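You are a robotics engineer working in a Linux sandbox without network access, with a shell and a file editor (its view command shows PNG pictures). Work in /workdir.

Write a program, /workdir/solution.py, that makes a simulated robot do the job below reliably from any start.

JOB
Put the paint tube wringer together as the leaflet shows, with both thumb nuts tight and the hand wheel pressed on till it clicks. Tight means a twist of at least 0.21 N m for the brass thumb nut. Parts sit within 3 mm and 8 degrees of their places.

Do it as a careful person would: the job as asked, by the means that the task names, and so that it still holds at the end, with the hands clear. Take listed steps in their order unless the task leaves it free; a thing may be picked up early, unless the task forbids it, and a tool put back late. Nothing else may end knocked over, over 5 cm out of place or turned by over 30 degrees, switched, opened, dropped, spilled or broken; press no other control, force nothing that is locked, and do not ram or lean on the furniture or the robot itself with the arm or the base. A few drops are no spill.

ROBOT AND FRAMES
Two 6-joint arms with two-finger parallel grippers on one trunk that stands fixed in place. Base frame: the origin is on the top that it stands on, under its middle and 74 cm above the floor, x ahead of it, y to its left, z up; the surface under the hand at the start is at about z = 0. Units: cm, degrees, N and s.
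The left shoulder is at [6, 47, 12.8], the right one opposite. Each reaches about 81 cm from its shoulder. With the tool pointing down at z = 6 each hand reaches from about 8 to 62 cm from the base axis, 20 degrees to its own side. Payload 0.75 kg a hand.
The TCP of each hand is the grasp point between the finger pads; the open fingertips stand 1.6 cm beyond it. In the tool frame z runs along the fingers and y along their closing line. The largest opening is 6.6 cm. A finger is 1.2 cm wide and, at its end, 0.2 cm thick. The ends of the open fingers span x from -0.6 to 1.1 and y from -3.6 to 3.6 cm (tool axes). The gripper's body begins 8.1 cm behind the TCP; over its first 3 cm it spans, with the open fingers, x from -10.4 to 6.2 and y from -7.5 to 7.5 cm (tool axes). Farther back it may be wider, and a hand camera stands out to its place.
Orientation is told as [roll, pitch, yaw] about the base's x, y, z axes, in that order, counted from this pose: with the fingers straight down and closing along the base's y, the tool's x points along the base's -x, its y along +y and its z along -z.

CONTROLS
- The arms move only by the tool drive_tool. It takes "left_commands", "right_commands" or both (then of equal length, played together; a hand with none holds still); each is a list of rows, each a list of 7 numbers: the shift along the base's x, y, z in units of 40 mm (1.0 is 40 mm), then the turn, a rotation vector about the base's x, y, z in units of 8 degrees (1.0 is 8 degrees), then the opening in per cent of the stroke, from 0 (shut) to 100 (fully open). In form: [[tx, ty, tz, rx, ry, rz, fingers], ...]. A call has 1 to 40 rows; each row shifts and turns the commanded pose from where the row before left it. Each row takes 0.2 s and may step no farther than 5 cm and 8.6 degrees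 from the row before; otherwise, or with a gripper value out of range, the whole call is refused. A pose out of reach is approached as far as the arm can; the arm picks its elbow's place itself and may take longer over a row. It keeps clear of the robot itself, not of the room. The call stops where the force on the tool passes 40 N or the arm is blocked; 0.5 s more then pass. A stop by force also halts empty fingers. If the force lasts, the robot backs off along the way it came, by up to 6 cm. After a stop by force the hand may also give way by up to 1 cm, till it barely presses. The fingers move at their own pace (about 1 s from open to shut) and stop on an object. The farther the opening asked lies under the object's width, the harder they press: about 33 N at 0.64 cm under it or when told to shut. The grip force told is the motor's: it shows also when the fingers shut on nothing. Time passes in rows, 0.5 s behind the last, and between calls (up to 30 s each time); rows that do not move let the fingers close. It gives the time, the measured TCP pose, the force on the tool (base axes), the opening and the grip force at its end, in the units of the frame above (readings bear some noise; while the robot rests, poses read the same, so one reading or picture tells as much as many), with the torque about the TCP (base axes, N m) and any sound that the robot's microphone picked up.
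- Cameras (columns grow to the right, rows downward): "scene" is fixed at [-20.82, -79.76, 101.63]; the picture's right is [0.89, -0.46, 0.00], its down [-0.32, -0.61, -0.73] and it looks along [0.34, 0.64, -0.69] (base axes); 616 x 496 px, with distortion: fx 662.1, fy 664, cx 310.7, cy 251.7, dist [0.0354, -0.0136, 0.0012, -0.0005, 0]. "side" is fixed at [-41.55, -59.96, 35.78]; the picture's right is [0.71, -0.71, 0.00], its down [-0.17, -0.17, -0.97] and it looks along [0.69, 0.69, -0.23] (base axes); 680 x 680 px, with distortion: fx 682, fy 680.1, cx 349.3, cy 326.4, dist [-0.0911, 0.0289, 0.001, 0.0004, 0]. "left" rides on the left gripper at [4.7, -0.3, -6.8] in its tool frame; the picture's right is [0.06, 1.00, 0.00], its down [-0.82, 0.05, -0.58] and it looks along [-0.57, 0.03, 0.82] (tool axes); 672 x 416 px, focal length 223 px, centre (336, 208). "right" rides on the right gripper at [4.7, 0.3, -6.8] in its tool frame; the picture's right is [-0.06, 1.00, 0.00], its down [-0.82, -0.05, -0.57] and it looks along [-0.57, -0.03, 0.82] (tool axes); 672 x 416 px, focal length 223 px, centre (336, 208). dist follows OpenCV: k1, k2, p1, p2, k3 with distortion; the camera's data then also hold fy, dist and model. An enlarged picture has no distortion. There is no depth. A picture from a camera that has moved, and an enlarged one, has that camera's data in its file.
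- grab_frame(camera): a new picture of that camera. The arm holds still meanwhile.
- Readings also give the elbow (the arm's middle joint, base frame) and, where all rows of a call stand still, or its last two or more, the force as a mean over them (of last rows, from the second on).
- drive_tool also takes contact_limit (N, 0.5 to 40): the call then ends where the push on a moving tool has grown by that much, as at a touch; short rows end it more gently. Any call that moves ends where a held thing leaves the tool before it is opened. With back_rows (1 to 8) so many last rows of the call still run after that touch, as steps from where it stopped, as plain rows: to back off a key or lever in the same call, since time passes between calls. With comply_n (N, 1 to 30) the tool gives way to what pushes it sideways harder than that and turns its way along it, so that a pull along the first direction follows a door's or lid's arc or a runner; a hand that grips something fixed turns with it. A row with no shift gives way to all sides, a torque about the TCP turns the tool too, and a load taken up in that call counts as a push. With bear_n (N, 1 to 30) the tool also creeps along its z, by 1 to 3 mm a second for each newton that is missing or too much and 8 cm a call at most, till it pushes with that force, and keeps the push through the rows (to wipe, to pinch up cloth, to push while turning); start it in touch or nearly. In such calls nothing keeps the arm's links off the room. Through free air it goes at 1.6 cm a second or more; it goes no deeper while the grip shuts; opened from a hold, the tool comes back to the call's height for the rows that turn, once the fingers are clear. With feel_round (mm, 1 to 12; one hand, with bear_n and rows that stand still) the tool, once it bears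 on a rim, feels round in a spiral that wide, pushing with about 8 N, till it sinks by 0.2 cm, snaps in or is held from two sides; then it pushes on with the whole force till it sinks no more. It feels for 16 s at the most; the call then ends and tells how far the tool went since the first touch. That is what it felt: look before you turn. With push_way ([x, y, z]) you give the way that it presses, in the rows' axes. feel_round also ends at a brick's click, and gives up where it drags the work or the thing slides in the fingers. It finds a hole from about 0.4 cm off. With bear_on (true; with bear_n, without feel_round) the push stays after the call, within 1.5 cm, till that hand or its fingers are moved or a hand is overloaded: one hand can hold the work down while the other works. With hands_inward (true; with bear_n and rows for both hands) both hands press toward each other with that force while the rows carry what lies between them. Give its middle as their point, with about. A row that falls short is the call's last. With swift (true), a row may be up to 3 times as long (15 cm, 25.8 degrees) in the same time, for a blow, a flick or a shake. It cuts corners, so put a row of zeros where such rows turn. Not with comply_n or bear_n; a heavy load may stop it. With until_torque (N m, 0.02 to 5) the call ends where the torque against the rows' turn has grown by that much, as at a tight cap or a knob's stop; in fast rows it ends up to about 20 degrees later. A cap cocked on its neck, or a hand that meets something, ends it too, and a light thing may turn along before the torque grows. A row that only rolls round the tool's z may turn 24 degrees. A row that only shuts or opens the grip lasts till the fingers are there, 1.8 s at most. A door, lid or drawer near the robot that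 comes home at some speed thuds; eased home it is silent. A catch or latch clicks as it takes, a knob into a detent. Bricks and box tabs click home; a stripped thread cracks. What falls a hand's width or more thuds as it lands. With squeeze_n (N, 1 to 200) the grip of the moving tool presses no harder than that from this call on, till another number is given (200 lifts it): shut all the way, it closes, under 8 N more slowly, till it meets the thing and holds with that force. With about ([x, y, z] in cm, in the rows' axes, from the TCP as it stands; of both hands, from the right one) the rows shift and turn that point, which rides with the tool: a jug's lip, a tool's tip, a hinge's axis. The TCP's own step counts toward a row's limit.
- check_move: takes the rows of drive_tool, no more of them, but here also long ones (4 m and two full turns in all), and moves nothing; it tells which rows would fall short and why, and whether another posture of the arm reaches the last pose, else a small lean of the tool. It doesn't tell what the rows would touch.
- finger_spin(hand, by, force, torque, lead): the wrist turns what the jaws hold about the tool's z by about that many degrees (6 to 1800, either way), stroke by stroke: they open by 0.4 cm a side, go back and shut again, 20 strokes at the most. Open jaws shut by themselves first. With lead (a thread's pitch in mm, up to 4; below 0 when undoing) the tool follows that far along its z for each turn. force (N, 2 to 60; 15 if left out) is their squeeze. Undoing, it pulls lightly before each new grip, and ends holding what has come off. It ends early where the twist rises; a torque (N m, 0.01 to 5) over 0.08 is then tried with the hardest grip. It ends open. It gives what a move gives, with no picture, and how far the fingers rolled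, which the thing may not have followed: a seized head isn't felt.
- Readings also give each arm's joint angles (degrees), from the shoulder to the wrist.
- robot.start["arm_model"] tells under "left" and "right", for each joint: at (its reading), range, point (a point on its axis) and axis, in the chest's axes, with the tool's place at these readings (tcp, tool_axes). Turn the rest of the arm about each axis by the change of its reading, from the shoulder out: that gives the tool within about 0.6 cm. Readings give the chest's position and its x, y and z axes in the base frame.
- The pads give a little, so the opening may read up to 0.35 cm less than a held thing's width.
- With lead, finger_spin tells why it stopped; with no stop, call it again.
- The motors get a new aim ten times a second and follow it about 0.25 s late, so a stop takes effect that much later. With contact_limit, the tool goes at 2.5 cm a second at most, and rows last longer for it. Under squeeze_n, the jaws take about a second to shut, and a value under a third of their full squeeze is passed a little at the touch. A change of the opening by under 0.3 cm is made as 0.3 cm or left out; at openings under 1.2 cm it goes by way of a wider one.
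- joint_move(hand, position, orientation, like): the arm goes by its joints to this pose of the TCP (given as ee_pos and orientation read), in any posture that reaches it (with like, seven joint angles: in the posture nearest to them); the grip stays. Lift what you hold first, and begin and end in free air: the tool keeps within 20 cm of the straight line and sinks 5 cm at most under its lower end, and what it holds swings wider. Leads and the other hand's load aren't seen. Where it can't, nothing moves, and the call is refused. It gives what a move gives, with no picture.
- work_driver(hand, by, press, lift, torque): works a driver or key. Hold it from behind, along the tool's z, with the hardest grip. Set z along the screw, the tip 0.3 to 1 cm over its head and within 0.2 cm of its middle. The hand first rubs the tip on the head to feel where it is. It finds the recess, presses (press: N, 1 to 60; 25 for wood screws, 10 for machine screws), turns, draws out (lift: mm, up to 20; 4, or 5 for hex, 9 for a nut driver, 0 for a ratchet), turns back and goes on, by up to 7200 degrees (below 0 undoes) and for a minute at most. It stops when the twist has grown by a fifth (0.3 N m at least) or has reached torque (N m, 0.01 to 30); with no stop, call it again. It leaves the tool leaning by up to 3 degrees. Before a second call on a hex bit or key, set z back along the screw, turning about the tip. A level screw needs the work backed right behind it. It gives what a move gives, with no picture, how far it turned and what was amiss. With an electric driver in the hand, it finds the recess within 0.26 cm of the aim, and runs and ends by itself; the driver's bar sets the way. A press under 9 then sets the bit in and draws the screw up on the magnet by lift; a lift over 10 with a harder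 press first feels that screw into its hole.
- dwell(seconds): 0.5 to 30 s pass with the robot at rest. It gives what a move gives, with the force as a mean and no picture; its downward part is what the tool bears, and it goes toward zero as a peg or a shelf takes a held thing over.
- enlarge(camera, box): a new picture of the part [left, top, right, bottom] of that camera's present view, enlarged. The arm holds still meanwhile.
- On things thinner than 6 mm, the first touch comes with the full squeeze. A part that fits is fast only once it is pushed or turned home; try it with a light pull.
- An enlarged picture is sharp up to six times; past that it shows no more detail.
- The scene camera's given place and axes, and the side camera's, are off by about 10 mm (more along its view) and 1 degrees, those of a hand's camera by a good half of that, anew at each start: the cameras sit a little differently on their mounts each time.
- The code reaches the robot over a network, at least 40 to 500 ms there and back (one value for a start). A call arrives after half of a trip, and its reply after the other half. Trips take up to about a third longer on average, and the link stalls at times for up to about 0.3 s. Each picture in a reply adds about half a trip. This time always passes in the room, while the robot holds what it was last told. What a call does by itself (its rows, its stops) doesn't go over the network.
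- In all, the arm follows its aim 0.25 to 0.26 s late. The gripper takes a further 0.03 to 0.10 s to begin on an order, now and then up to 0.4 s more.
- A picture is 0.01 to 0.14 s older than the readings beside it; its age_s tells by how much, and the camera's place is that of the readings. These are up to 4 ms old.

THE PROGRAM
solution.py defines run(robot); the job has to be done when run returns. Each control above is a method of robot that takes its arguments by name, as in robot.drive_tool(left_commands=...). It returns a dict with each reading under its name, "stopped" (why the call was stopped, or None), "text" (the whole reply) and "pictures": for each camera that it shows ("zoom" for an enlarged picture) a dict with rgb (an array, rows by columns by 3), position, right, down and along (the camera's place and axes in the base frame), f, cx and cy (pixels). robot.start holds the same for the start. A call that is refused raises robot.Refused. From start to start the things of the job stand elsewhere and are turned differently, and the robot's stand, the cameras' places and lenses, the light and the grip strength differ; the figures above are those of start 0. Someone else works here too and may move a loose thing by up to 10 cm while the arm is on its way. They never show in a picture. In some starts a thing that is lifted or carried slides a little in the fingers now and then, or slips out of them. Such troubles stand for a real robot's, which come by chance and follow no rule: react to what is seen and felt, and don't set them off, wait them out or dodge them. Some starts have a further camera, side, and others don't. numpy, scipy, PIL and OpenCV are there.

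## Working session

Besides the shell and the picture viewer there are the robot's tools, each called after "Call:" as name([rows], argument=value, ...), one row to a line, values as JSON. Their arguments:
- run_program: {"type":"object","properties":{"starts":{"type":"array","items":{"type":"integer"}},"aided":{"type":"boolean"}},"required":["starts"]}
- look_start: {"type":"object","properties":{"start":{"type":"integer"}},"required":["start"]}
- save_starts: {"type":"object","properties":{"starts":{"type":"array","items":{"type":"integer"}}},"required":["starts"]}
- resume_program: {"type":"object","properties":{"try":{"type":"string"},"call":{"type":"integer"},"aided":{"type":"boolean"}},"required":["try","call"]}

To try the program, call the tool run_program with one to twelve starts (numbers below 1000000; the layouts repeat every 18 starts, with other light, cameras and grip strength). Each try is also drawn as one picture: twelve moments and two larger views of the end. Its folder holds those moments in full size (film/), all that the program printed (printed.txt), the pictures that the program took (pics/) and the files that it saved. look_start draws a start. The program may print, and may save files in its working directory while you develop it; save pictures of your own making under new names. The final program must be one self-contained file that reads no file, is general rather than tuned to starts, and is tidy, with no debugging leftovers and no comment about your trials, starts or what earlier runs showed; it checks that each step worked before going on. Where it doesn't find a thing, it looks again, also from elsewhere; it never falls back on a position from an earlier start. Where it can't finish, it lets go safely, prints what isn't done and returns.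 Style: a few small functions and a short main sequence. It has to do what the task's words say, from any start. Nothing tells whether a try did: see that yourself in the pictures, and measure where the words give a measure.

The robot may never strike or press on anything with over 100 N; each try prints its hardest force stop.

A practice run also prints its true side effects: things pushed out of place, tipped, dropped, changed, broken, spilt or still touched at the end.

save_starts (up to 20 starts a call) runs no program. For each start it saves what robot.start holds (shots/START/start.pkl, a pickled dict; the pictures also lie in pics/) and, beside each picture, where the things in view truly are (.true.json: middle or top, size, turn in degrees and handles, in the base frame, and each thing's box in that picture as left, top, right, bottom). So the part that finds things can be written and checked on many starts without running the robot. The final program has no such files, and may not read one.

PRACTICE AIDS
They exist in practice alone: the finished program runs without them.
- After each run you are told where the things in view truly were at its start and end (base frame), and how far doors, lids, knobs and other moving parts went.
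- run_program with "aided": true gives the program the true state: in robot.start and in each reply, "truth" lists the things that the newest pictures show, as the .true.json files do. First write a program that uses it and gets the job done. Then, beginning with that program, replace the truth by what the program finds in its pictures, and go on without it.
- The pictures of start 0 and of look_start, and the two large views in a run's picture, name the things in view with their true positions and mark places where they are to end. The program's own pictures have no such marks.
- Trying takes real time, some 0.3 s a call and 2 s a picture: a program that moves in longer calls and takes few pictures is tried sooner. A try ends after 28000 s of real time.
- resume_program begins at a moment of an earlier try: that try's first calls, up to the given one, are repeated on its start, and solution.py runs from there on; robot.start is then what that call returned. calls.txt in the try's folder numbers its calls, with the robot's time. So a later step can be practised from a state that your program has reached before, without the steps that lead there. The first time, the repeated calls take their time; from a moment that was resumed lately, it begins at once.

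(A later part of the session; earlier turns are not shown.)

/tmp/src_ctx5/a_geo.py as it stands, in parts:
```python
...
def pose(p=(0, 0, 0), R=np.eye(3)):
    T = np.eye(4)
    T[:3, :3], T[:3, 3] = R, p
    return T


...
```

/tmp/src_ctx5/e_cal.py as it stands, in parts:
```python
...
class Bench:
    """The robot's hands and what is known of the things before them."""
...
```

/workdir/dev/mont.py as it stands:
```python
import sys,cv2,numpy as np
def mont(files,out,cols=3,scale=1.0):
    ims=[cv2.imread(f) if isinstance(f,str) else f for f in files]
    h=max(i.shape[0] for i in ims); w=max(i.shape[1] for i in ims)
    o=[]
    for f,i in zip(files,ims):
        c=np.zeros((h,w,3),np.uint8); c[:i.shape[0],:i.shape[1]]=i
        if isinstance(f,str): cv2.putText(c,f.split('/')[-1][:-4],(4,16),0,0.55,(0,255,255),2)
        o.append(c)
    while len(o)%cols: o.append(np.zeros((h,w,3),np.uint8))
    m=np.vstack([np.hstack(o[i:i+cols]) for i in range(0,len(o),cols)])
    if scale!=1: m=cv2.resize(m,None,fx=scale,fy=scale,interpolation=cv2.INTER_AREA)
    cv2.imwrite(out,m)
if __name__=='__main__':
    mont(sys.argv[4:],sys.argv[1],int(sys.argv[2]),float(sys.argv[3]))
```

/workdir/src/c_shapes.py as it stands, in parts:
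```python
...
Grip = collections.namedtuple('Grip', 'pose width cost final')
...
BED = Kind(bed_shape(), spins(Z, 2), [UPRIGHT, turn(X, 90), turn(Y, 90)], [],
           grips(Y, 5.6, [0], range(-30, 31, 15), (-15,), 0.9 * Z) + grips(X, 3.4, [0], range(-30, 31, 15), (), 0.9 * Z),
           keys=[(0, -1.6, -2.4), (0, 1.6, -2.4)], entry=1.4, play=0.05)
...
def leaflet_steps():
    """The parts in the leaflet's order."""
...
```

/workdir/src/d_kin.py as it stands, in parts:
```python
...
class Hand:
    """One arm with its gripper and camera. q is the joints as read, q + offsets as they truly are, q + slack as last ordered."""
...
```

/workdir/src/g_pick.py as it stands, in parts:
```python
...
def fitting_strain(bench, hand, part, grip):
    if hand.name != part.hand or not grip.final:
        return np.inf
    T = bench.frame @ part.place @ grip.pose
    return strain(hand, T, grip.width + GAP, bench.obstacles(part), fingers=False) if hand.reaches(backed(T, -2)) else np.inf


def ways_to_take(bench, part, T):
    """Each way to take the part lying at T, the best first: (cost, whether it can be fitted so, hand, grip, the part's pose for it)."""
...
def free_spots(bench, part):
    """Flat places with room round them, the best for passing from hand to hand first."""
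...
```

```bash
cd /workdir && cat src/h_fit.py src/m_main.py src/z_dev.py dev/mk.py dev/lib.py
```

```text
# ---------------------------------------------------------------- fitting the parts

TIGHT = 0.37  # N m at the wrist: the 0.21 asked for, with the wrist's friction and a reserve


def way_in(bench, part):
    return bench.frame[:3, 1] if part.kind is WHEEL else -bench.frame[:3, 2]


def goal(bench, hand, short=0.0):
    """The tool's pose with the held part this far short of its place."""
    home = bench.frame @ hand.part.place
    R = hand.part.kind.align(home[:3, :3] @ hand.grip.pose[:3, :3] @ hand.held[:3, :3], home[:3, :3])
    return pose(home[:3, 3] - short * way_in(bench, hand.part), R) @ inv(hand.held)


def shortfall(bench, part, T):
    """How far a part at pose T still has to go."""
    return (bench.frame @ part.place - T)[:3, 3] @ way_in(bench, part)


def line_up(bench, hand):
    """Brings the held part just short of where it meets the frame, and in line with its place."""
    kind = hand.part.kind
    if kind is PLATE:  # it hides the frame, which has to be seen from beside it
        hand.move(pose(-7 * bench.frame[:3, 0]) @ goal(bench, hand, kind.entry + 2.5), pace=2)
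        see_frame(bench, hand)
    for short in (2.5, 0.6):
        hand.move(goal(bench, hand, kind.entry + short), pace=1.2)
        see_held(bench, hand)
        if kind is not PLATE:
            see_frame(bench, hand)
    hand.nudge(apply(hand.held, kind.keys), apply(goal(bench, hand) @ hand.held, kind.keys), way_in(bench, hand.part), kind.play)


def creep_in(bench, hand):
    """Lets the held part creep toward its place till it gets no farther. Tells whether it is in."""
    part, left = hand.part, shortfall(bench, hand.part, hand.load)
    for _ in range(4):
        hand.bear(way_in(bench, part), left + 2, 5)
        before, left = left, shortfall(bench, part, hand.load)
        if left < part.kind.loose + 0.2 or before - left < 0.15:
            break
    if part.kind is NUT:  # on its stud it stands hardly lower than on top of it
        see_held(bench, hand)
        see_frame(bench, hand)
    return shortfall(bench, part, hand.load) < part.kind.loose + 0.35


def feel_in(bench, hand):
    hand.bear(way_in(bench, hand.part), 0, 9, feel_round=4)
    return creep_in(bench, hand)


def press_home(bench, hand):
    """Presses the wheel harder and harder till it clicks; if nothing is heard, a light pull tells whether it is fast."""
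    wheel, start, way = hand.part, hand.tool, way_in(bench, hand.part)
    for force in range(14, 31, 2):
        hand.bear(way, 1.5, force)
        wheel.fast = any(word in str(hand.reply.get('heard')) for word in ('snap', 'click'))
        if wheel.fast or hand.reply['stopped'] or (hand.tool - start)[:3, 3] @ way > 1.2:
            break
    hand.bear(way, 2, 1)
    if not wheel.fast:
        hand.bear(-way, 3, 4)
        wheel.fast = (hand.tool - start)[:3, 3] @ way > -0.5
        hand.bear(-way, 2, 1)
    return wheel.fast


def slide_in(bench, hand):
    """Puts the held part into its place. Where it sticks, it feels for the way in, or draws back and begins anew."""
    part = hand.part
    for _ in range(4):
        if shortfall(bench, part, hand.load) > part.kind.entry:
            line_up(bench, hand)
        if (creep_in(bench, hand) or feel_in(bench, hand)) and (part.kind is not WHEEL or press_home(bench, hand)):
            return
        hand.bear(-way_in(bench, part), part.kind.entry + 3 - shortfall(bench, part, hand.load), 5)
    raise Mishap('it will not go in')


def check(bench, hand, part, grip):
    """Looks whether the part shows in its place, from over this grip. One that has stuck on its way in is taken again."""
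    see_frame(bench, hand)
    kind, home = part.kind, bench.frame @ part.place
    view = hand.look(home[:3, 3], kind.shape.radius + 1.5, bench.cover(part))
    guesses = [pose(-short * way_in(bench, part)) @ home for short in np.arange(0, kind.entry + 0.1, 0.3)]
    agrees, T = search(view, kind.shape, guesses, leeway(0.2, 3))
    part.fitted = agrees > 0.5 and shortfall(bench, part, T) < kind.loose + 0.3 and (part.fast or kind is not WHEEL)
    if agrees > 0.5 and not part.fitted:
        grasp(bench, hand, part, grip, T)
    return agrees > 0.5


def fit_part(bench, hand):
    part, grip = hand.part, hand.grip
    slide_in(bench, hand)
    hand.let_go(min(grip.width + (3 * GAP if part.kind.loose else GAP), WIDEST))
    hand.move(backed(hand.tool, 6), pace=1.2)
    if not check(bench, hand, part, grip):
        raise Mishap('it does not show in its place')


def reach_nut(bench, hand, nut):
    """Winds the wrist back and brings the open fingers down round a nut on its stud. Gives how high it stands."""
    hand.anchor()
    hand.roll(-160)
    hand.sense()
    down, seat = way_in(bench, nut), bench.frame @ nut.place
    view = hand.look(seat[:3, 3], 2.5, bench.cover(nut))
    agrees, T = search(view, NUT.shape, [pose(-short * down) @ seat for short in (0, 0.3, 0.6)], leeway((0.5, 0.5, 0.15), 1))
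    if agrees < 0.45:
        raise Mishap('it does not show on its stud')
    high = shortfall(bench, nut, T)
    T = pose(T[:3, 3] + (high - FINGERTIP - 0.05) * down, onto(hand.tool[:3, 2], down) @ hand.tool[:3, :3]) @ pose(-0.25 * X)
    for _ in range(4):
        hand.move(T, pace=1.2)
        if (abs(inv(T) @ hand.tool)[:3, 3] < (0.25, 0.5, 0.25)).all():
            break
    return high


def tighten(bench, nut):
    """Runs a nut down its stud with a light grip, stroke by stroke, then draws it tight with a hard one."""
    hand, snug = bench.hands[nut.hand], False
    for _ in range(20):
        high = reach_nut(bench, hand, nut)
        if snug and high < 0.3:
            hand.set_fingers(0)
            nut.fast, snug = any(hand.roll(np.degrees(hand.q[5]) + 3) > TIGHT for _ in range(8)), False
        else:
            hand.set_fingers(0, squeeze=15)
            hand.roll(160, until_torque=0.15)
            snug = bool(hand.reply['stopped']) or high < 0
        hand.let_go(4.4)
        hand.move(backed(hand.tool, 3), pace=2)
        if nut.fast:
            return
    raise Mishap('it does not get tight')


# ---------------------------------------------------------------- after a mishap

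def put_aside(bench, hand):
    """Lowers what the hand holds onto a free place till it touches, and leaves it there."""
    part, R = hand.part, onto(hand.tool[:3, 2], -Z) @ hand.tool[:3, :3]
    drop = min(part.kind.shape.radius, 4) + FINGERTIP + 1
    hand.bear(-way_in(bench, part), 4, 5)
    spot = min(free_spots(bench, part), key=lambda p: strain(hand, pose(p + 3 * Z, R), WIDEST, bench.obstacles(part)))
    visit(bench, hand, pose(spot + drop * Z, R))
    hand.bear(-Z, drop + 1, 3)
    hand.let_go(min(hand.width + 2 * GAP, WIDEST))
    hand.move(backed(hand.tool, STANDOFF), pace=2)
    inspect(bench, hand, part, spot, 3)


def free_hands(bench):
    """Gets both hands empty and up into free air."""
    for hand in bench.hands.values():
        if hand.part:
            put_aside(bench, hand)
        hand.let_go(min(hand.width + GAP, WIDEST))
        hand.move(above(hand.tool), pace=2)
        hand.opening = WIDEST


def recover(bench, part):
    """Frees the hands. A part that has been lost from sight may be in its place after all."""
    free_hands(bench)
    hand = bench.hands[part.hand]
    fitting = [grip for grip in part.kind.grips if fitting_strain(bench, hand, part, grip) < np.inf]
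    for grip in sorted(fitting, key=lambda grip: grip.cost)[:2 if part.pose is None else 0]:
        visit(bench, hand, backed(bench.frame @ part.place @ grip.pose, 7))
        if check(bench, hand, part, grip):
            return


# ---------------------------------------------------------------- the job

def prepare(bench):
    calibrate(bench)
    find_leaflet(bench)
    survey(bench, bench.parts)


def advance(bench, part):
    """Takes the next step with a part: fetches it, fits it or tightens it."""
    hand = bench.hands[part.hand]
    if part.fitted:
        tighten(bench, part)
    elif hand.part:
        fit_part(bench, hand)
    else:
        fetch(bench, part)
        visit(bench, hand, goal(bench, hand, part.kind.entry + 4))


def assemble(bench, part):
    """Works at one part till it is done, and starts over after each mishap."""
    step = advance
    for _ in range(18):
        try:
            step(bench, part)
            step = advance
        except Mishap as mishap:
            print(f'{part.name}: {mishap}')
            step = recover
        if part.done:
            return
    raise Mishap(f'the {part.name} could not be fitted')


def run(robot):
    bench = Bench(robot)
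    try:
        prepare(bench)
        for part in bench.parts:
            assemble(bench, part)
        print('The wringer is put together.')
    except Mishap as mishap:
        print(f'Stopped, as {mishap}. Not done:', ', '.join(part.name for part in bench.parts if not part.done))
    try:
        free_hands(bench)
        for hand in bench.hands.values():
            hand.travel(station(hand))
    except Mishap as mishap:
        print(f'The hands could not be withdrawn, as {mishap}.')


# ================================================================ development wrapper
import json, os, pickle, sys, time, traceback
np.set_printoptions(precision=2, suppress=True, linewidth=250)
CFG = json.load(open('/workdir/dev/cfg.json'))
DEV = dict(calls=0, clock=0.0, depth=0, pic=0, truth=[], bench=None, t0=time.time())
os.makedirs('ov', exist_ok=True)
LOGF = open('log.txt', 'w', buffering=1)


def log(*a):
    print(f"{DEV['calls']:4d} {DEV['clock']:6.1f} " + ' ' * DEV['depth'] + ' '.join(str(x) for x in a), file=LOGF)


class Spy:
    def __init__(self, robot):
        self._r, self.start, self.Refused = robot, robot.start, robot.Refused

    def __getattr__(self, name):
        def call(**k):
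            r = getattr(self._r, name)(**k)
            DEV['calls'] += 1
            DEV['clock'] = r.get('clock', DEV['clock'])
            if r.get('truth'):
                DEV['truth'] = r['truth']
            if name != 'enlarge':
                h = k.get('hand') or ('left' if 'left_commands' in k else 'right')
                rows = k.get(h + '_commands', [])
                opts = {a: b for a, b in k.items() if not a.endswith('_commands')}
                said = [l for l in r['text'].split('\n') if not l.startswith(('left', 'right', 'chest', 'clock', 'truth'))]
                log('.', name[:6], h[0], len(rows), opts or '', np.array(r[h + '_ee_pos']), 'w', r[h + '_width'], 'F', np.array(r[h + '_contact_force']), 'tq', r[h + '_ft_torque'], r['stopped'] or '', ' | '.join(said)[:400])
            return r
        return call


def _draw(view, shape, T, text):
    im = np.ascontiguousarray(view.rgb[..., ::-1]).copy()
    for u in view.project(apply(T, shape.points[shown(view, shape, T, most=500)])):
        cv2.circle(im, (int(round(u[0] * 8)), int(round(u[1] * 8))), 6, (255, 0, 255), -1, cv2.LINE_AA, 3)
    cv2.putText(im, text, (4, 22), 0, 0.7, (0, 255, 255), 2)
    DEV['pic'] += 1
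    cv2.imwrite(f"ov/{DEV['calls']:04d}_{DEV['pic']:03d}.jpg", im, [1, 88])


def _name(shape):
    for n, k in list(globals().items()):
        if k is shape or isinstance(k, Kind) and k.shape is shape:
            return n.split('_')[-1] if 'BLOCK' in n else n.split('_')[0]
    return '?'


def _near(T, name):
    key = dict(BLOCK='block', BRASS='brass roller', STEEL='steel roller').get(name, name.lower())
    tr = DEV['truth']
    tr = tr.get('things', []) if isinstance(tr, dict) else tr
    c = [t for t in tr if key in t['name'] and 'centre' in t]
    if not c:
        return ''
    t = min(c, key=lambda t: np.linalg.norm(np.array(t['centre']) - T[:3, 3]))
    return f"true {t['centre']} yaw {t.get('yaw')} tilt {t.get('tilt')}"


_search = search
def search(view, shape, guesses, doubt, keep=6):
    a, T = _search(view, shape, guesses, doubt, keep)
    n = _name(shape)
    log('see', n, f'{a:.2f}', T[:3, 3], 'rot', np.degrees(rotvec(T[:3, :3])).round(1), _near(T, n), f"#{DEV['pic'] + 1}")
    _draw(view, shape, T, f"{DEV['calls']} {n} {a:.2f}")
    return a, T


def _show(x):
    if isinstance(x, Hand): return x.name
    if isinstance(x, Part): return x.name
    if type(x).__name__ == 'Bench': return ''
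    if isinstance(x, Grip): return f'grip(w{x.width} z{x.pose[:3, 2]} p{x.pose[:3, 3]} {x.final})'
    if isinstance(x, np.ndarray) and x.shape == (4, 4): return f'{x[:3, 3]}'
    if isinstance(x, (tuple, list)): return '(' + ','.join(_show(y) for y in x[:11]) + ')'
    if isinstance(x, float): return f'{x:.2f}'
    return str(x)


def _wrap(name):
    f = globals()[name]
    def g(*a, **k):
        log('>', name, *[_show(x) for x in a])
        DEV['depth'] += 1
        t = time.process_time()
        try:
            r = f(*a, **k)
        except Mishap as e:
            DEV['depth'] -= 1
            log('!', name, e)
            raise
        DEV['depth'] -= 1
        if r is not None or time.process_time() - t > 2:
            log('<', name, _show(r), f'cpu {time.process_time() - t:.1f}')
        return r
    globals()[name] = g


for _n in CFG['trace'].split():
    if _n in globals():
        _wrap(_n)

_nudge = Hand.nudge
def _nudged(self, points, goals, way, play):
    flat = np.eye(3) - np.outer(way, way)
    before, n = (goals - apply(self.tool, points)) @ flat, DEV['calls']
    _nudge(self, points, goals, way, play)
    log('nudge', before.ravel(), '->', ((goals - apply(self.tool, points)) @ flat).ravel(), DEV['calls'] - n, 'calls')
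Hand.nudge = _nudged

DRIVES = []
_drive = Hand.drive
def _driven(self, aims, **options):
    q0, s0 = self.q, self.slack
    try:
        _drive(self, aims, **options)
    finally:
        r = self.reply
        DRIVES.append(dict(call=DEV['calls'], hand=self.name, q0=q0, s0=s0, aims=np.array(aims), q=self.q, s=self.slack, F=r[self.name + '_contact_force'], tq=r[self.name + '_ft_torque'], mean=r.get(self.name + '_mean force'), part=self.part and self.part.name))
Hand.drive = _driven

VIEWS = []
_inspect = inspect
def inspect(bench, hand, part, spot, *a, **k):
    if not CFG.get('views'):
        return _inspect(bench, hand, part, spot, *a, **k)
    look = Hand.look
    def spy(self, *b):
        view = look(self, *b)
        VIEWS.append(dict(hand=self.name, rgb=cv2.imencode('.png', view.rgb)[1], f=view.f, centre=view.centre, camera=view.camera, tool=self.tool, width=self.width, spot=spot, part=bench.parts.index(part), frame=bench.frame, leaflet=bench.leaflet, call=DEV['calls'], known=[(bench.parts.index(p), T) for p, T in bench.known(part)]))
        return view
    Hand.look = spy
    try:
        ok = _inspect(bench, hand, part, spot, *a, **k)
        tr = [t['centre'] for t in DEV['truth'] if t['name'].endswith(part.name) and 'centre' in t]
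        VIEWS[-1]['true'] = good = any(np.linalg.norm((np.array(c) - spot)[:2]) < 2 for c in tr)
        if not good:
            part.pose = None
        return ok and good
    finally:
        Hand.look = look

_bear = Hand.bear
def _borne(self, way, distance, force, **k):
    def off():
        if self.part is None:
            return self.tool[:3, 3]
        b = DEV['bench']
        P = self.tool @ self.held
        return (P - b.frame @ self.part.place)[:3, 3], np.degrees(rotvec(P[:3, :3] @ self.part.kind.align(P[:3, :3], (b.frame @ self.part.place)[:3, :3]).T)).round(1)
    a = off()
    _bear(self, way, distance, force, **k)
    log('bear', force, k or '', *a, '->', *off(), 'F', self.reply.get(self.name + '_mean force'), (self.reply['stopped'] or '')[30:90], self.reply.get('heard', ''))
Hand.bear = _borne

_roll = Hand.roll
def _rolled(self, to, **k):
    t = _roll(self, to, **k)
    log('roll', round(to), '->', round(np.degrees(self.q[5])), f'tq {t:.2f} w {self.width}', 'stop' * bool(self.reply['stopped']), [(t['centre'], t.get('yaw')) for t in DEV['truth'] if 'nut' in t['name'] and t['centre'][2] > 5 or 'frame' in t['name']])
    return t
Hand.roll = _rolled

_KINDS = [BRASS_ROLLER, STEEL_ROLLER, SPACER_BLOCK, PRESSURE_BLOCK, PLATE, NUT, BED, WHEEL]
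def checkpoint(bench, tag):
    hands = {n: {k: (bench.parts.index(v) if isinstance(v, Part) else tuple(v) if isinstance(v, Grip) else v) for k, v in vars(h).items() if k not in ('robot', 'reply')} for n, h in bench.hands.items()}
    state = dict(hands=hands, parts=[{k: v for k, v in vars(p).items() if k not in ('kind', 'place', 'tint', 'hand')} for p in bench.parts], bench={k: v for k, v in vars(bench).items() if k not in ('hands', 'parts', 'robot')})
    pickle.dump(state, open(f"ck_{DEV['calls']}.pkl", 'wb'))
    log('CHECKPOINT', tag)


def restore(robot, path):
    state = pickle.load(open(path, 'rb'))
    DEV['calls'] = int(path.split('_')[-1][:-4])
    bench = Bench.__new__(Bench)
    vars(bench).update(state['bench'])
    bench.parts, bench.hands = leaflet_steps(), {}
    for p, s in zip(bench.parts, state['parts']):
        vars(p).update(s)
        p.fast = s.get('fast', p.fitted)
    for n, s in state['hands'].items():
        h = bench.hands[n] = Hand.__new__(Hand)
        vars(h).update(s, robot=robot, reply=robot.start)
        vars(h).setdefault('order', np.eye(3))
        h.part = None if h.part is None else bench.parts[h.part]
        h.grip = h.grip and Grip(*h.grip)
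    return bench


class Halt(BaseException):
    pass


_assemble, _advance, _recover, _run = assemble, advance, recover, run
def assemble(bench, part):
    DEV['bench'] = bench
    if not part.done:
        _assemble(bench, part)


def advance(bench, part):
    holding = bool(bench.hands[part.hand].part)
    checkpoint(bench, ('on stud ' if part.fitted else 'holding ' if holding else 'before ') + part.name)
    if bench.parts.index(part) >= CFG.get('stop', 99) or holding and bench.parts.index(part) >= CFG.get('hold', 99):
        raise Halt
    _advance(bench, part)


def recover(bench, part):
    checkpoint(bench, 'mishap ' + part.name)
    DEV['mishaps'] = DEV.get('mishaps', 0) + 1
    if DEV['mishaps'] > CFG.get('mishaps', 99):
        raise Halt
    _recover(bench, part)


def run(robot):
    global Bench, prepare
    robot = Spy(robot)
    try:
        if CFG.get('resume'):
            bench = DEV['bench'] = restore(robot, CFG['resume'])
            if CFG.get('script'):
                exec(open(CFG['script']).read(), dict(globals(), bench=bench, robot=robot))
            Bench, prepare = (lambda robot: bench), (lambda bench: None)
        _run(robot)
    except Halt:
        pass
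    except Exception:
        log(traceback.format_exc())
        print(traceback.format_exc()[-400:])
    pickle.dump((DRIVES, VIEWS), open('data.pkl', 'wb'))
    log('END real', round(time.time() - DEV['t0']))
import sys,json,glob
cfg=dict(trace='calibrate learn_mount find_frame find_leaflet survey inspect see_held see_frame plan approach grasp set_down fetch slide_in creep_in check reach_nut tighten press_home recover put_aside')
for a in sys.argv[1:]:
    k,v=a.split('=',1)
    if k=='resume': v='/workdir/runs/'+v
    if k=='script': v='/workdir/dev/'+v
    cfg[k]=int(v) if v.isdigit() else v
json.dump(cfg,open('/workdir/dev/cfg.json','w'))
src=''.join(open(f).read() for f in sorted(glob.glob('/workdir/src/[a-z]_*.py')))
compile(src,'solution','exec'); open('/workdir/solution.py','w').write(src)
import sys,glob,pickle,json,time
sys.path.insert(0,'/workdir/dev')
LOG=[]
for _f in sorted(glob.glob('/workdir/src/[a-y]_*.py')): exec(compile(open(_f).read(),_f,'exec'))
from mont import mont
np.set_printoptions(precision=2,suppress=True,linewidth=250)
def draw(view,items,scale=1,im=None,text=None):
    if im is None: im=cv2.resize(view.rgb[...,::-1],None,fx=scale,fy=scale,interpolation=cv2.INTER_CUBIC)
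    for k,(shape,T) in enumerate(items):
        idx=shown(view,shape,T,most=5000)
        for u in view.project(apply(T,shape.points[idx])):
            u=(u+.5)*scale-.5
            cv2.circle(im,(int(round(u[0]*8)),int(round(u[1]*8))),6,[(255,0,255),(0,0,255),(255,128,0),(0,200,255)][k%4],-1,cv2.LINE_AA,3)
    if text: cv2.putText(im,text,(4,22),0,0.8,(0,255,255),2)
    return im
def campose(s):
    R=np.c_[s['right'],s['down'],s['along']]; u,_,v=np.linalg.svd(R)
    return pose(s['position'],u@v)
ST=[1,3,4,6,7,8,9,10,14,17]
def shots(st): return pickle.load(open(f'/workdir/runs/012_start{st}/log.pkl','rb'))[1]
def truth(st):
    T={}
    for f in sorted(glob.glob(f'/workdir/shots/{st}/pics/*.true.json')):
        for t in json.load(open(f))['things']:
            T[(t['name'],tuple(t['centre']))]=t
    return list(T.values())
```

```bash
cd /workdir && ls runs | tail -12; ls dev; cat dev/lg.sh; for s in 18 19 21 22 24 27 28 32; do echo == $s; cat runs/037_start$s/printed.txt | sort | uniq -c | head -12; done
```

```text
033_start2
034_start2
035_start2
036_start2
037_start18
037_start19
037_start21
037_start22
037_start24
037_start27
037_start28
037_start32
an1.py
an2.py
an3.py
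arm0.py
base0.py
base1.py
bundle.py
c1.pkl
c1.py
c2.pkl
c2.py
c3.pkl
c3.py
c4.py
c5.py
c6.py
cfg.json
d12.py
dr.py
e1.py
e2.py
e3.py
f1.py
f2.py
f3.py
f4.py
f5.py
frame_fit.pkl
frame_fit2.pkl
g1.pkl
g1.py
g2.pkl
g2.py
geo.py
k1.py
kin0.py
lg.sh
lib.py
mk.py
mont.py
ov.py
ovs.py
p1.pkl
p1.py
p2.pkl
p2.py
s1.py
s2.py
t.py
v1.pkl
v1.py
v2.py
v3.py
v4.py
vis.py
viz.py
x1.py
x2.py
x3.py
x4.py
x5.py
#!/bin/bash
# lg.sh run from to [all]
awk -v a=${2:-0} -v b=${3:-99999} '$1>=a && $1<=b' /workdir/runs/$1/log.txt | if [ -z "$4" ]; then grep -v '^ *[0-9]* *[0-9.]* *\. drive' | grep -v '> see_\|> plan\|> approach\|< inspect\|> survey\|> line_up\|< approach\|< take\|< fetch'; else cat; fi | sed 's/  */ /g' | cut -c1-220
== 18
      6 bridge plate: the frame does not show where it stood
      1 white spacer block: it does not show in its place
== 19
      5 bridge plate: the frame does not show where it stood
      1 white spacer block: it has moved
      1 white spacer block: it is not where it was
== 21
      6 bridge plate: the frame does not show where it stood
      1 white spacer block: it does not show in its place
== 22
      5 bridge plate: the frame does not show where it stood
      1 white spacer block: it has moved
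      1 white spacer block: it is not where it was
== 24
      1 bridge plate: the frame does not show where it stood
      1 thumb nut: it does not show on its stud
      4 tube bed: no hand can take it as it lies
      1 white spacer block: it does not show in its place
== 27
      7 bridge plate: the frame does not show where it stood
== 28
      7 bridge plate: the frame does not show where it stood
== 32
      1 The wringer is put together.
      1 bridge plate: the frame does not show where it stood
      1 white spacer block: it has moved
```

```bash
cd /workdir && grep -nE 'CHECKPOINT|!' runs/037_start24/log.txt | cut -c1-150 | tail -50
```

```text
132:  55  167.7 CHECKPOINT before brass roller
154:  64  201.2 CHECKPOINT holding brass roller
181:  76  216.3 CHECKPOINT before white spacer block
240: 102  279.3 CHECKPOINT holding white spacer block
267: 114  294.0 CHECKPOINT mishap white spacer block
279: 121  303.0 CHECKPOINT before white spacer block
302: 130  326.3 CHECKPOINT holding white spacer block
329: 142  341.6 CHECKPOINT before steel roller
352: 151  361.1 CHECKPOINT holding steel roller
389: 167  393.5 CHECKPOINT before red pressure block
448: 193  450.9 CHECKPOINT holding red pressure block
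474: 204  462.1 CHECKPOINT before red pressure block
531: 229  523.4 CHECKPOINT holding red pressure block
558: 241  536.0 CHECKPOINT before bridge plate
588: 253  561.0 CHECKPOINT holding bridge plate
615: 267  578.4  ! see_frame the frame does not show where it stood
616: 267  578.4 ! check the frame does not show where it stood
617: 267  578.4 CHECKPOINT mishap bridge plate
629: 274  586.1 CHECKPOINT before thumb nut
688: 300  644.3 CHECKPOINT holding thumb nut
724: 317  662.6 CHECKPOINT on stud thumb nut
844: 394  785.5  ! reach_nut it does not show on its stud
845: 394  785.5 ! tighten it does not show on its stud
846: 394  785.5 CHECKPOINT mishap thumb nut
858: 401  796.9 CHECKPOINT on stud thumb nut
886: 419  822.6 CHECKPOINT before thumb nut
946: 445  890.8 CHECKPOINT holding thumb nut
979: 460  906.0 CHECKPOINT on stud thumb nut
1090: 530 1024.3 CHECKPOINT before tube bed
1095: 530 1024.3   ! plan no hand can take it as it lies
1096: 530 1024.3  ! approach no hand can take it as it lies
1097: 530 1024.3 ! fetch no hand can take it as it lies
1098: 530 1024.3 CHECKPOINT mishap tube bed
1104: 534 1028.5 CHECKPOINT before tube bed
1109: 534 1028.5   ! plan no hand can take it as it lies
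1110: 534 1028.5  ! approach no hand can take it as it lies
1111: 534 1028.5 ! fetch no hand can take it as it lies
1112: 534 1028.5 CHECKPOINT mishap tube bed
1118: 538 1032.9 CHECKPOINT before tube bed
1123: 538 1032.9   ! plan no hand can take it as it lies
1124: 538 1032.9  ! approach no hand can take it as it lies
1125: 538 1032.9 ! fetch no hand can take it as it lies
1126: 538 1032.9 CHECKPOINT mishap tube bed
1132: 542 1037.4 CHECKPOINT before tube bed
1137: 542 1037.4   ! plan no hand can take it as it lies
1138: 542 1037.4  ! approach no hand can take it as it lies
1139: 542 1037.4 ! fetch no hand can take it as it lies
1140: 542 1037.4 CHECKPOINT mishap tube bed
```

```bash
cd /workdir && dev/lg.sh 037_start24 300 530 | cut -c1-200 | grep -v 'joint_\|reach_nut left'
```

```text
 300 644.3 CHECKPOINT holding thumb nut
 300 644.3 > slide_in left
 302 645.7 see NUT 0.62 [32.23 -0.23 15.12] rot [0.7 0.9 0.5] true [32.5, -0.2, 15.1] yaw 143.0 tilt 1 #166
 302 645.7 < see_held 0.02 cpu 0.2
 303 645.7 see BRIDGED 0.87 [28.7 3.88 -0.04] rot [-0.5 0.2 0.5] #167
 305 647.7 see NUT 0.64 [32.19 -0.42 13.47] rot [-0.3 -0.2 0.3] true [32.5, -0.4, 13.5] yaw 143.0 tilt 1 #168
 305 647.7 < see_held 0.02 cpu 0.2
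 306 647.7 see BRIDGED 0.87 [28.69 3.89 -0.05] rot [-0.6 0.2 0.5] #169
 309 652.0 nudge [ 0.03 -0.02 0. ] -> [-0.01 -0.05 0. ] 3 calls
 309 652.0 > creep_in left
 310 655.8 bear 5 [0.01 0.07 1.58] [ 0.1 -0.2 0. ] -> [-0. 0.01 0.67] [-1. -0.6 0. ] F [9.67, -17.23, 7.28] 
 311 658.8 bear 5 [-0. 0.01 0.67] [-1. -0.6 0. ] -> [0. 0.03 0.65] [-1.4 -0.8 0. ] F [7.12, -12.25, 9.27] 
 312 658.8 see NUT 0.66 [32.23 -0.5 12.63] rot [0.3 0. 0. ] true [32.5, -0.5, 12.6] yaw 140.0 tilt 0 #170
 312 658.8 < see_held 0.05 cpu 0.2
 313 658.8 see BRIDGED 0.78 [28.67 3.96 -0.1 ] rot [-1. 0.3 0.8] #171
 313 658.8 < creep_in True cpu 0.4
 315 662.6 > check left thumb nut grip(w2.77 z[ 0. 0. -1.] p[0. 0. 1.25] True)
 316 662.6 see BRIDGED 0.75 [28.69 3.85 -0.07] rot [-0.6 0.2 0.4] #172
 317 662.6 see NUT 0.70 [32.2 -0.59 12.61] rot [-0.1 -0.1 0.1] true [32.5, -0.5, 12.6] yaw 140.0 tilt 0 #173
 317 662.6 < check True cpu 0.8
 317 662.6 CHECKPOINT on stud thumb nut
 317 662.6 > tighten thumb nut
 319 667.1 roll -160 -> -160 tq 0.01 w 4.32 [([32.5, -0.5, 12.6], 140.0), ([29.0, 4.0, 6.5], -90.0)]
 320 667.1 see NUT 0.64 [32.25 -0.63 12.67] rot [-1.1 -0.3 0.5] true [32.5, -0.5, 12.6] yaw 140.0 tilt 0 #174
 322 670.9 < reach_nut 0.71 cpu 0.4
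 324 675.9 roll 160 -> 159 tq 0.01 w 2.68 [([32.5, -0.5, 12.5], -176.0), ([29.0, 4.0, 6.5], -90.0)]
 328 682.5 roll -160 -> -159 tq 0.02 w 4.36 [([32.5, -0.5, 12.5], -177.0), ([29.0, 4.0, 6.5], -90.0)]
 329 682.5 see NUT 0.64 [32.24 -0.59 12.57] rot [-0.7 -0.5 0.3] true [32.5, -0.5, 12.5] yaw -177.0 tilt 0 #175
 330 684.4 < reach_nut 0.61 cpu 0.4
 332 690.2 roll 160 -> 160 tq 0.06 w 2.72 [([32.5, -0.5, 12.4], -139.0), ([29.0, 4.0, 6.5], -90.0)]
 336 696.9 roll -160 -> -159 tq 0.00 w 4.4 [([32.5, -0.5, 12.4], -139.0), ([29.0, 4.0, 6.5], -90.0)]
 337 696.9 see NUT 0.65 [32.2 -0.54 12.48] rot [-0.8 -0.3 0.6] true [32.5, -0.5, 12.4] yaw -139.0 tilt 0 #176
 338 699.1 < reach_nut 0.52 cpu 0.4
 340 705.5 roll 160 -> 159 tq 0.05 w 2.66 [([32.5, -0.5, 12.3], -86.0), ([29.0, 4.0, 6.5], -90.0)]
 344 712.1 roll -160 -> -159 tq 0.01 w 4.36 [([32.5, -0.5, 12.3], -86.0), ([29.0, 4.0, 6.5], -90.0)]
 345 712.1 see NUT 0.68 [32.19 -0.55 12.37] rot [-0.8 -0.3 1.1] true [32.5, -0.5, 12.3] yaw -86.0 tilt 0 #177
 347 715.2 < reach_nut 0.41 cpu 0.4
 349 720.4 roll 160 -> 159 tq 0.07 w 2.66 [([32.5, -0.4, 12.3], -55.0), ([29.0, 4.1, 6.5], -90.0)]
 353 727.0 roll -160 -> -159 tq -0.00 w 4.36 [([32.5, -0.5, 12.2], -55.0), ([29.0, 4.0, 6.5], -90.0)]
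 354 727.0 see NUT 0.65 [32.18 -0.55 12.32] rot [-1. -0.5 0.3] true [32.5, -0.5, 12.2] yaw -55.0 tilt 0 #178
 355 729.0 < reach_nut 0.36 cpu 0.4
 357 734.5 roll 160 -> 159 tq 0.01 w 2.66 [([32.4, -0.5, 12.2], -25.0), ([29.0, 4.1, 6.5], -90.0)]
 361 741.2 roll -160 -> -159 tq -0.00 w 4.36 [([32.4, -0.5, 12.2], -25.0), ([29.0, 4.1, 6.5], -90.0)]
 362 741.2 see NUT 0.64 [32.16 -0.52 12.24] rot [-1. -0.5 0.7] true [32.4, -0.5, 12.2] yaw -25.0 tilt 0 #179
 363 743.3 < reach_nut 0.28 cpu 0.4
 365 748.7 roll 160 -> 159 tq 0.04 w 2.66 [([32.4, -0.4, 12.1], 5.0), ([28.9, 4.1, 6.5], -90.0)]
 369 755.3 roll -160 -> -159 tq -0.01 w 4.36 [([32.4, -0.4, 12.1], 4.0), ([28.9, 4.1, 6.5], -90.0)]
 370 755.3 see NUT 0.67 [32.15 -0.51 12.12] rot [-0.9 -0.5 0.5] true [32.4, -0.4, 12.1] yaw 4.0 tilt 0 #180
 372 758.7 < reach_nut 0.17 cpu 0.5
 374 764.7 roll 160 -> 150 tq 0.04 w 0.48 stop [([31.4, 0.0, 12.0], 123.0), ([28.1, 4.7, 6.5], -93.0)]
 378 771.7 roll -160 -> -159 tq -0.01 w 4.36 [([31.4, 0.0, 12.0], 123.0), ([28.1, 4.7, 6.5], -93.0)]
 379 771.7 see NUT 0.70 [31.09 -0.06 12.08] rot [-0.8 -0.6 0.6] true [31.4, 0.0, 12.0] yaw 123.0 tilt 0 #181
 380 774.0 < reach_nut 0.12 cpu 0.5
 382 775.8 roll -158 -> -159 tq 0.36 w 2.68 [([31.4, 0.0, 12.0], 122.0), ([28.1, 4.7, 6.5], -93.0)]
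 383 776.6 roll -156 -> -157 tq 0.35 w 2.68 [([31.4, 0.0, 12.0], 120.0), ([28.1, 4.7, 6.5], -93.0)]
 384 777.4 roll -154 -> -154 tq 0.25 w 2.68 [([31.4, 0.0, 12.0], 120.0), ([28.1, 4.7, 6.5], -93.0)]
 385 778.3 roll -151 -> -150 tq 0.28 w 2.68 [([31.4, 0.0, 12.0], 119.0), ([28.1, 4.7, 6.5], -93.0)]
 386 779.1 roll -147 -> -147 tq 0.20 w 2.68 [([31.4, 0.0, 12.0], 119.0), ([28.1, 4.7, 6.5], -93.0)]
 387 779.9 roll -144 -> -144 tq 0.13 w 2.66 [([31.4, 0.0, 12.0], 119.0), ([28.1, 4.7, 6.5], -93.0)]
 388 780.7 roll -141 -> -141 tq 0.07 w 2.64 [([31.4, 0.0, 12.0], 119.0), ([28.1, 4.7, 6.5], -93.0)]
 389 781.5 roll -138 -> -138 tq 0.20 w 2.64 [([31.4, 0.0, 12.0], 119.0), ([28.1, 4.7, 6.5], -93.0)]
 393 785.5 roll -160 -> -159 tq -0.01 w 4.42 [([31.4, 0.0, 12.0], 119.0), ([28.1, 4.7, 6.5], -93.0)]
 394 785.5 see NUT 0.16 [32.11 -0.92 12.67] rot [-0.5 0.1 0.3] true [31.4, 0.0, 12.0] yaw 119.0 tilt 0 #182
 394 785.5 ! reach_nut it does not show on its stud
 394 785.5 ! tighten it does not show on its stud
 394 785.5 CHECKPOINT mishap thumb nut
 394 785.5 > recover thumb nut
 399 796.9 > check left thumb nut grip(w2.77 z[ 0. 0. -1.] p[0. 0. 1.25] True)
 400 796.9 see BRIDGED 0.84 [27.9 4.56 0.01] rot [-0.3 0.1 -2.8] #183
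 401 796.9 see NUT 0.70 [31.1 -0.07 12.13] rot [ 0.6 0.5 -2.4] true [31.4, 0.0, 12.0] yaw 119.0 tilt 0 #184
 401 796.9 < check True cpu 0.7
 401 796.9 CHECKPOINT on stud thumb nut
 401 796.9 > tighten thumb nut
 403 800.7 roll -160 -> -159 tq -0.02 w 6.6 [([31.4, 0.0, 12.0], 119.0), ([28.1, 4.7, 6.5], -93.0)]
 404 800.7 see NUT 0.72 [31.11 -0.13 12.07] rot [-0.9 -0.9 -2.7] true [31.4, 0.0, 12.0] yaw 119.0 tilt 0 #185
 406 804.6 < reach_nut 0.04 cpu 0.5
 408 809.7 roll 160 -> -89 tq -0.00 w 0.0 stop [([31.4, 0.0, 12.0], 118.0), ([28.1, 4.7, 6.5], -93.0)]
 412 814.6 roll -160 -> -159 tq 0.00 w 4.44 [([31.4, 0.0, 12.0], 118.0), ([28.1, 4.7, 6.5], -93.0)]
 413 814.6 see NUT 0.69 [31.06 -0.05 12.03] rot [-0.8 -0. -2.7] true [31.4, 0.0, 12.0] yaw 118.0 tilt 0 #186
 415 818.2 < reach_nut 0.00 cpu 0.5
 417 820.2 roll -155 -> -156 tq 0.40 w 2.68 [([31.4, 0.0, 12.0], 118.0), ([28.1, 4.7, 6.5], -93.0)]
 419 822.6 CHECKPOINT before thumb nut
 419 822.6 > fetch thumb nut
 419 822.6 < plan (right,grip(w2.77 z[ 0. 0. -1.] p[0. 0. 1.5] True),[ 30.72 -26.06 1.06],[12. 4. 0.7]) cpu 2.8
 421 840.4 > inspect right thumb nut [ 30.72 -26.06 1.06]
 422 840.4 see NUT 0.68 [ 30.7 -26.2 1.34] rot [ 0.3 0.5 -0. ] true [31.2, -26.2, 1.3] yaw -17.0 tilt 0 #187
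 422 840.4 see NUT 0.69 [ 30.7 -26.2 1.36] rot [0.5 0.4 1.5] true [31.2, -26.2, 1.3] yaw -17.0 tilt 0 #188
 422 840.4 > grasp right thumb nut grip(w2.77 z[ 0. 0. -1.] p[0. 0. 1.5] True) [ 30.7 -26.2 1.34]
 424 844.3 see NUT 0.68 [ 30.69 -26.2 1.37] rot [ 0.5 -0.1 49.1] true [31.2, -26.2, 1.3] yaw -17.0 tilt 0 #189
 425 845.8 nudge [ 0.21 -0.08 -0. ] -> [ 0.07 -0.02 -0. ] 1 calls
 429 849.6 see NUT 0.58 [ 30.87 -26.09 5.7 ] rot [ 0.9 -0.6 50.1] true [31.4, -26.0, 5.6] yaw -17.0 tilt 1 #190
 429 849.6 see NUT 0.58 [ 30.87 -26.09 5.7 ] rot [ 0.8 -0.6 49.9] true [31.4, -26.0, 5.6] yaw -17.0 tilt 1 #191
 429 849.6 see NUT 0.58 [ 30.87 -26.09 5.7 ] rot [ 0.8 -0.7 50.2] true [31.4, -26.0, 5.6] yaw -17.0 tilt 1 #192
 429 849.6 < see_held 0.02 cpu 2.2
 429 849.6 > set_down right [12. 4. 0.7]
 431 859.5 see NUT 0.63 [12.19 3.71 2.8 ] rot [ 0.6 2.3 152. ] true [12.4, 3.7, 2.7] yaw 84.0 tilt 1 #193
 431 859.5 < see_held 0.00 cpu 0.2
 434 864.0 > inspect right thumb nut [11.93 4.01 0.84]
 435 864.0 see NUT 0.67 [11.88 4.02 0.83] rot [-0.3 -0.2 1.1] true [12.1, 4.1, 0.7] yaw 84.0 tilt 0 #194
 435 864.0 see NUT 0.67 [11.87 4.02 0.84] rot [ -0.5 0. -42.3] true [12.1, 4.1, 0.7] yaw 84.0 tilt 0 #195
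 435 864.0 < plan (left,grip(w2.77 z[ 0. 0. -1.] p[0. 0. 1.25] True),[11.88 4.02 0.83],None) cpu 1.2
 437 877.6 > inspect left thumb nut [11.88 4.02 0.83]
 438 877.6 see NUT 0.75 [11.84 4.14 0.55] rot [0.2 0.5 0.2] true [12.1, 4.1, 0.7] yaw 84.0 tilt 0 #196
 438 877.6 see NUT 0.76 [11.84 4.15 0.56] rot [ -0.2 0.8 -90.3] true [12.1, 4.1, 0.7] yaw 84.0 tilt 0 #197
 438 877.6 > grasp left thumb nut grip(w2.77 z[ 0. 0. -1.] p[0. 0. 1.25] True) [11.84 4.14 0.55]
 440 881.0 see NUT 0.76 [11.85 4.21 0.6 ] rot [ 0.6 0.5 61. ] true [12.1, 4.1, 0.7] yaw 84.0 tilt 0 #198
 444 885.1 see NUT 0.71 [11.88 3.93 4.76] rot [ 0. 0.8 60.8] true [12.2, 3.8, 4.9] yaw 84.0 tilt 1 #199
 444 885.1 < see_held 0.07 cpu 0.2
 445 890.8 CHECKPOINT holding thumb nut
 445 890.8 > slide_in left
 447 892.2 see NUT 0.58 [28.68 9.17 15.62] rot [-0.4 0.5 -3.3] true [29.1, 9.2, 15.7] yaw 20.0 tilt 1 #200
 447 892.2 < see_held 0.03 cpu 0.2
 448 892.2 see BRIDGED 0.83 [27.79 4.7 -0.06] rot [-0.3 0. -2.6] #201
 450 894.2 see NUT 0.61 [28.52 9.35 13.47] rot [-0.3 -0.1 -4.4] true [28.9, 9.3, 13.5] yaw 20.0 tilt 1 #202
 450 894.2 < see_held 0.02 cpu 0.2
 451 894.2 see BRIDGED 0.84 [27.81 4.73 -0.06] rot [-0.3 0. -2.6] #203
 453 897.3 nudge [-0.06 -0.08 0. ] -> [ 0.04 -0. -0. ] 2 calls
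 453 897.3 > creep_in left
 454 901.1 bear 5 [-0.04 0.01 1.65] [-0.1 -0.2 0. ] -> [ 0.02 -0. 0.63] [-1. -0.7 0. ] F [0.79, -1.02, 8.34] 
 455 901.1 see NUT 0.66 [28.48 9.27 12.59] rot [ 0.6 0.1 -3.4] true [28.9, 9.2, 12.6] yaw 18.0 tilt 0 #204
 455 901.1 < see_held 0.06 cpu 0.2
 456 901.1 see BRIDGED 0.83 [27.83 4.78 -0.03] rot [-0.3 -0.1 -2.5] #205
 456 901.1 < creep_in True cpu 0.5
 458 906.0 > check left thumb nut grip(w2.77 z[ 0. 0. -1.] p[0. 0. 1.25] True)
 459 906.0 see BRIDGED 0.73 [27.74 4.71 -0.07] rot [-0.3 0.1 -2.7] #206
 460 906.0 see NUT 0.73 [28.42 9.21 12.46] rot [ 0.7 0.1 -2.2] true [28.9, 9.2, 12.6] yaw 18.0 tilt 0 #207
 460 906.0 < check True cpu 0.7
 460 906.0 CHECKPOINT on stud thumb nut
 460 906.0 > tighten thumb nut
 462 910.1 roll -160 -> -159 tq 0.01 w 4.26 [([31.4, 0.0, 12.0], 117.0), ([28.9, 9.2, 12.6], 18.0), ([28.1, 4.7, 6.5], -93.0)]
 463 910.1 see NUT 0.65 [28.48 9.19 12.59] rot [-0.8 -0.1 -2.9] true [28.9, 9.2, 12.6] yaw 18.0 tilt 0 #208
 464 912.8 < reach_nut 0.69 cpu 0.5
 466 918.6 roll 160 -> 159 tq 0.03 w 2.64 [([31.4, 0.1, 12.0], 118.0), ([28.9, 9.3, 12.5], 67.0), ([28.2, 4.8, 6.5], -93.0)]
 470 925.2 roll -160 -> -160 tq -0.00 w 4.44 [([31.4, 0.1, 12.0], 118.0), ([28.9, 9.3, 12.5], 66.0), ([28.2, 4.8, 6.5], -93.0)]
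 471 925.2 see NUT 0.66 [28.47 9.23 12.52] rot [-0.9 -0.4 -2.3] true [28.9, 9.3, 12.5] yaw 66.0 tilt 0 #209
 472 927.4 < reach_nut 0.61 cpu 0.4
 474 933.4 roll 160 -> 159 tq 0.03 w 2.7 [([31.4, 0.1, 12.0], 118.0), ([28.9, 9.3, 12.4], 102.0), ([28.1, 4.8, 6.5], -93.0)]
 478 940.0 roll -160 -> -159 tq 0.03 w 4.4 [([31.4, 0.1, 12.0], 118.0), ([28.9, 9.3, 12.4], 102.0), ([28.1, 4.8, 6.5], -93.0)]
 479 940.0 see NUT 0.63 [28.46 9.26 12.41] rot [-0.8 -0.2 -2.8] true [28.9, 9.3, 12.4] yaw 102.0 tilt 0 #210
 480 942.2 < reach_nut 0.51 cpu 0.4
 482 947.4 roll 160 -> 159 tq -0.01 w 2.66 [([31.4, 0.1, 12.0], 118.0), ([28.9, 9.3, 12.3], 156.0), ([28.1, 4.8, 6.5], -93.0)]
 486 954.9 roll -160 -> -159 tq 0.02 w 4.36 [([31.4, 0.1, 12.0], 118.0), ([28.9, 9.3, 12.3], 155.0), ([28.1, 4.8, 6.5], -93.0)]
 487 954.9 see NUT 0.66 [28.46 9.27 12.36] rot [-0.6 -0.2 -2.6] true [28.9, 9.3, 12.3] yaw 155.0 tilt 0 #211
 488 956.8 < reach_nut 0.45 cpu 0.4
 490 962.0 roll 160 -> 159 tq 0.09 w 2.66 [([31.4, 0.1, 12.0], 118.0), ([28.9, 9.3, 12.2], -173.0), ([28.1, 4.8, 6.5], -93.0)]
 494 968.7 roll -160 -> -159 tq -0.04 w 4.36 [([31.4, 0.1, 12.0], 118.0), ([28.9, 9.3, 12.2], -173.0), ([28.1, 4.8, 6.5], -93.0)]
 495 968.7 see NUT 0.63 [28.43 9.29 12.22] rot [-0.6 0.1 -2.8] true [28.9, 9.3, 12.2] yaw -173.0 tilt 0 #212
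 496 970.9 < reach_nut 0.31 cpu 0.4
 498 976.6 roll 160 -> 159 tq 0.05 w 2.66 [([31.5, 0.2, 12.0], 118.0), ([28.8, 9.3, 12.2], -143.0), ([28.1, 4.9, 6.5], -92.0)]
 502 983.3 roll -160 -> -159 tq -0.00 w 4.36 [([31.5, 0.2, 12.0], 118.0), ([28.8, 9.3, 12.2], -144.0), ([28.1, 4.9, 6.5], -92.0)]
 503 983.3 see NUT 0.64 [28.42 9.36 12.14] rot [-0.9 0. -2.6] true [28.8, 9.3, 12.2] yaw -144.0 tilt 0 #213
 504 985.2 < reach_nut 0.23 cpu 0.4
 506 991.2 roll 160 -> 159 tq 0.04 w 2.64 [([31.5, 0.3, 12.0], 119.0), ([28.8, 9.4, 12.1], -113.0), ([28.1, 4.9, 6.5], -92.0)]
 510 998.0 roll -160 -> -160 tq -0.02 w 4.36 [([31.5, 0.3, 12.0], 119.0), ([28.8, 9.4, 12.1], -114.0), ([28.1, 4.9, 6.5], -92.0)]
 511 998.0 see NUT 0.63 [28.42 9.41 12.07] rot [-1. -0.3 -2.5] true [28.8, 9.4, 12.1] yaw -114.0 tilt 0 #214
 512 1000.1 < reach_nut 0.17 cpu 0.4
 514 1006.2 roll 160 -> 125 tq -0.01 w 1.3 stop [([31.7, 1.1, 12.0], 123.0), ([28.4, 10.0, 12.0], 10.0), ([28.1, 5.5, 6.5], -88.0)]
 518 1012.9 roll -160 -> -159 tq 0.01 w 4.38 [([31.7, 1.1, 12.0], 123.0), ([28.4, 10.0, 12.0], 10.0), ([28.1, 5.5, 6.5], -88.0)]
 519 1012.9 see NUT 0.68 [28.01 9.95 12.02] rot [-0.7 -0.5 -2.9] true [28.4, 10.0, 12.0] yaw 10.0 tilt 0 #215
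 520 1015.0 < reach_nut 0.11 cpu 0.4
 522 1017.0 roll -158 -> -159 tq 0.25 w 2.68 [([31.7, 1.1, 12.0], 123.0), ([28.4, 10.0, 12.0], 10.0), ([28.1, 5.5, 6.5], -88.0)]
 523 1017.8 roll -156 -> -156 tq 0.21 w 2.68 [([31.7, 1.1, 12.0], 123.0), ([28.4, 10.0, 12.0], 10.0), ([28.1, 5.5, 6.5], -88.0)]
 524 1018.6 roll -153 -> -153 tq 0.13 w 2.68 [([31.7, 1.1, 12.0], 123.0), ([28.4, 10.0, 12.0], 10.0), ([28.1, 5.5, 6.5], -88.0)]
 525 1019.4 roll -150 -> -150 tq 0.03 w 2.64 [([31.7, 1.1, 12.0], 123.0), ([28.4, 10.0, 12.0], 10.0), ([28.1, 5.5, 6.5], -88.0)]
 526 1020.2 roll -147 -> -147 tq 0.16 w 2.64 [([31.7, 1.1, 12.0], 123.0), ([28.4, 10.0, 12.0], 10.0), ([28.1, 5.5, 6.5], -88.0)]
 527 1021.0 roll -144 -> -145 tq 0.23 w 2.64 [([31.7, 1.1, 12.0], 123.0), ([28.4, 10.0, 12.0], 10.0), ([28.1, 5.5, 6.5], -88.0)]
 528 1021.9 roll -142 -> -142 tq 0.38 w 2.64 [([31.7, 1.1, 12.0], 123.0), ([28.4, 10.0, 12.0], 9.0), ([28.1, 5.5, 6.5], -88.0)]
 530 1024.3 < tighten None cpu 3.6
 530 1024.3 CHECKPOINT before tube bed
 530 1024.3 > fetch tube bed
 530 1024.3 ! plan no hand can take it as it lies
 530 1024.3 ! approach no hand can take it as it lies
 530 1024.3 ! fetch no hand can take it as it lies
 530 1024.3 CHECKPOINT mishap tube bed
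 530 1024.3 > recover tube bed
```

```bash
cd /workdir && cat > dev/st.py <<'EOF'
from lib import *
def load(path):
    state = pickle.load(open('/workdir/runs/'+path,'rb'))
    bench = Bench.__new__(Bench)
    vars(bench).update(state['bench'])
    bench.parts, bench.hands = leaflet_steps(), {}
    for p, s in zip(bench.parts, state['parts']):
        vars(p).update(s)
    for n, s in state['hands'].items():
        h = bench.hands[n] = Hand.__new__(Hand)
        vars(h).update(s, robot=None, reply=None)
        h.part = None if h.part is None else bench.parts[h.part]
        h.grip = h.grip and Grip(*h.grip)
    return bench
EOF
cat > dev/y1.py <<'EOF'
from st import *
b=load('037_start24/ck_530.pkl')
bed=b.parts[9]
print(b.frame, bed.pose)
for w in ways_to_take(b,bed,bed.pose): print(round(w[0],2),w[1],w[2].name,w[3].width,w[3].pose[:3,2],w[3].final)
for g in BED.grips:
    if g.final: print(g.pose[:3,2], g.pose[:3,1], fitting_strain(b,b.hands['left'],bed,g))
print(free_spots(b,bed)[:40:3])
EOF
cd dev && python3 y1.py
```

```text
[[ 1.    0.05  0.   27.74]
 [-0.05  1.    0.    4.71]
 [-0.   -0.    1.   -0.07]
 [ 0.    0.    0.    1.  ]] [[ 0.    0.01 -1.   23.29]
 [-0.05 -1.   -0.01 31.98]
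 [-1.    0.05 -0.    2.07]
 [ 0.    0.    0.    1.  ]]
[ 0.26  0.   -0.97] [0. 1. 0.] 0.7963204318710364
[ 0.26  0.   -0.97] [-0. -1. -0.] 1.0001739818830604
[[ 12.   6.   0.]
 [ 12.   8.   0.]
 [ 14.   6.   0.]
 [ 12.  -4.   0.]
 [ 12.  -2.   0.]
 [ 14.   0.   0.]
 [ 12. -10.   0.]
 [ 10.  -8.   0.]
 [ 10.  -6.   0.]
 [  8.  12.   0.]
 [ 10. -12.   0.]
 [ 12. -12.   0.]
 [ 14.  10.   0.]
 [ 10. -14.   0.]]
```

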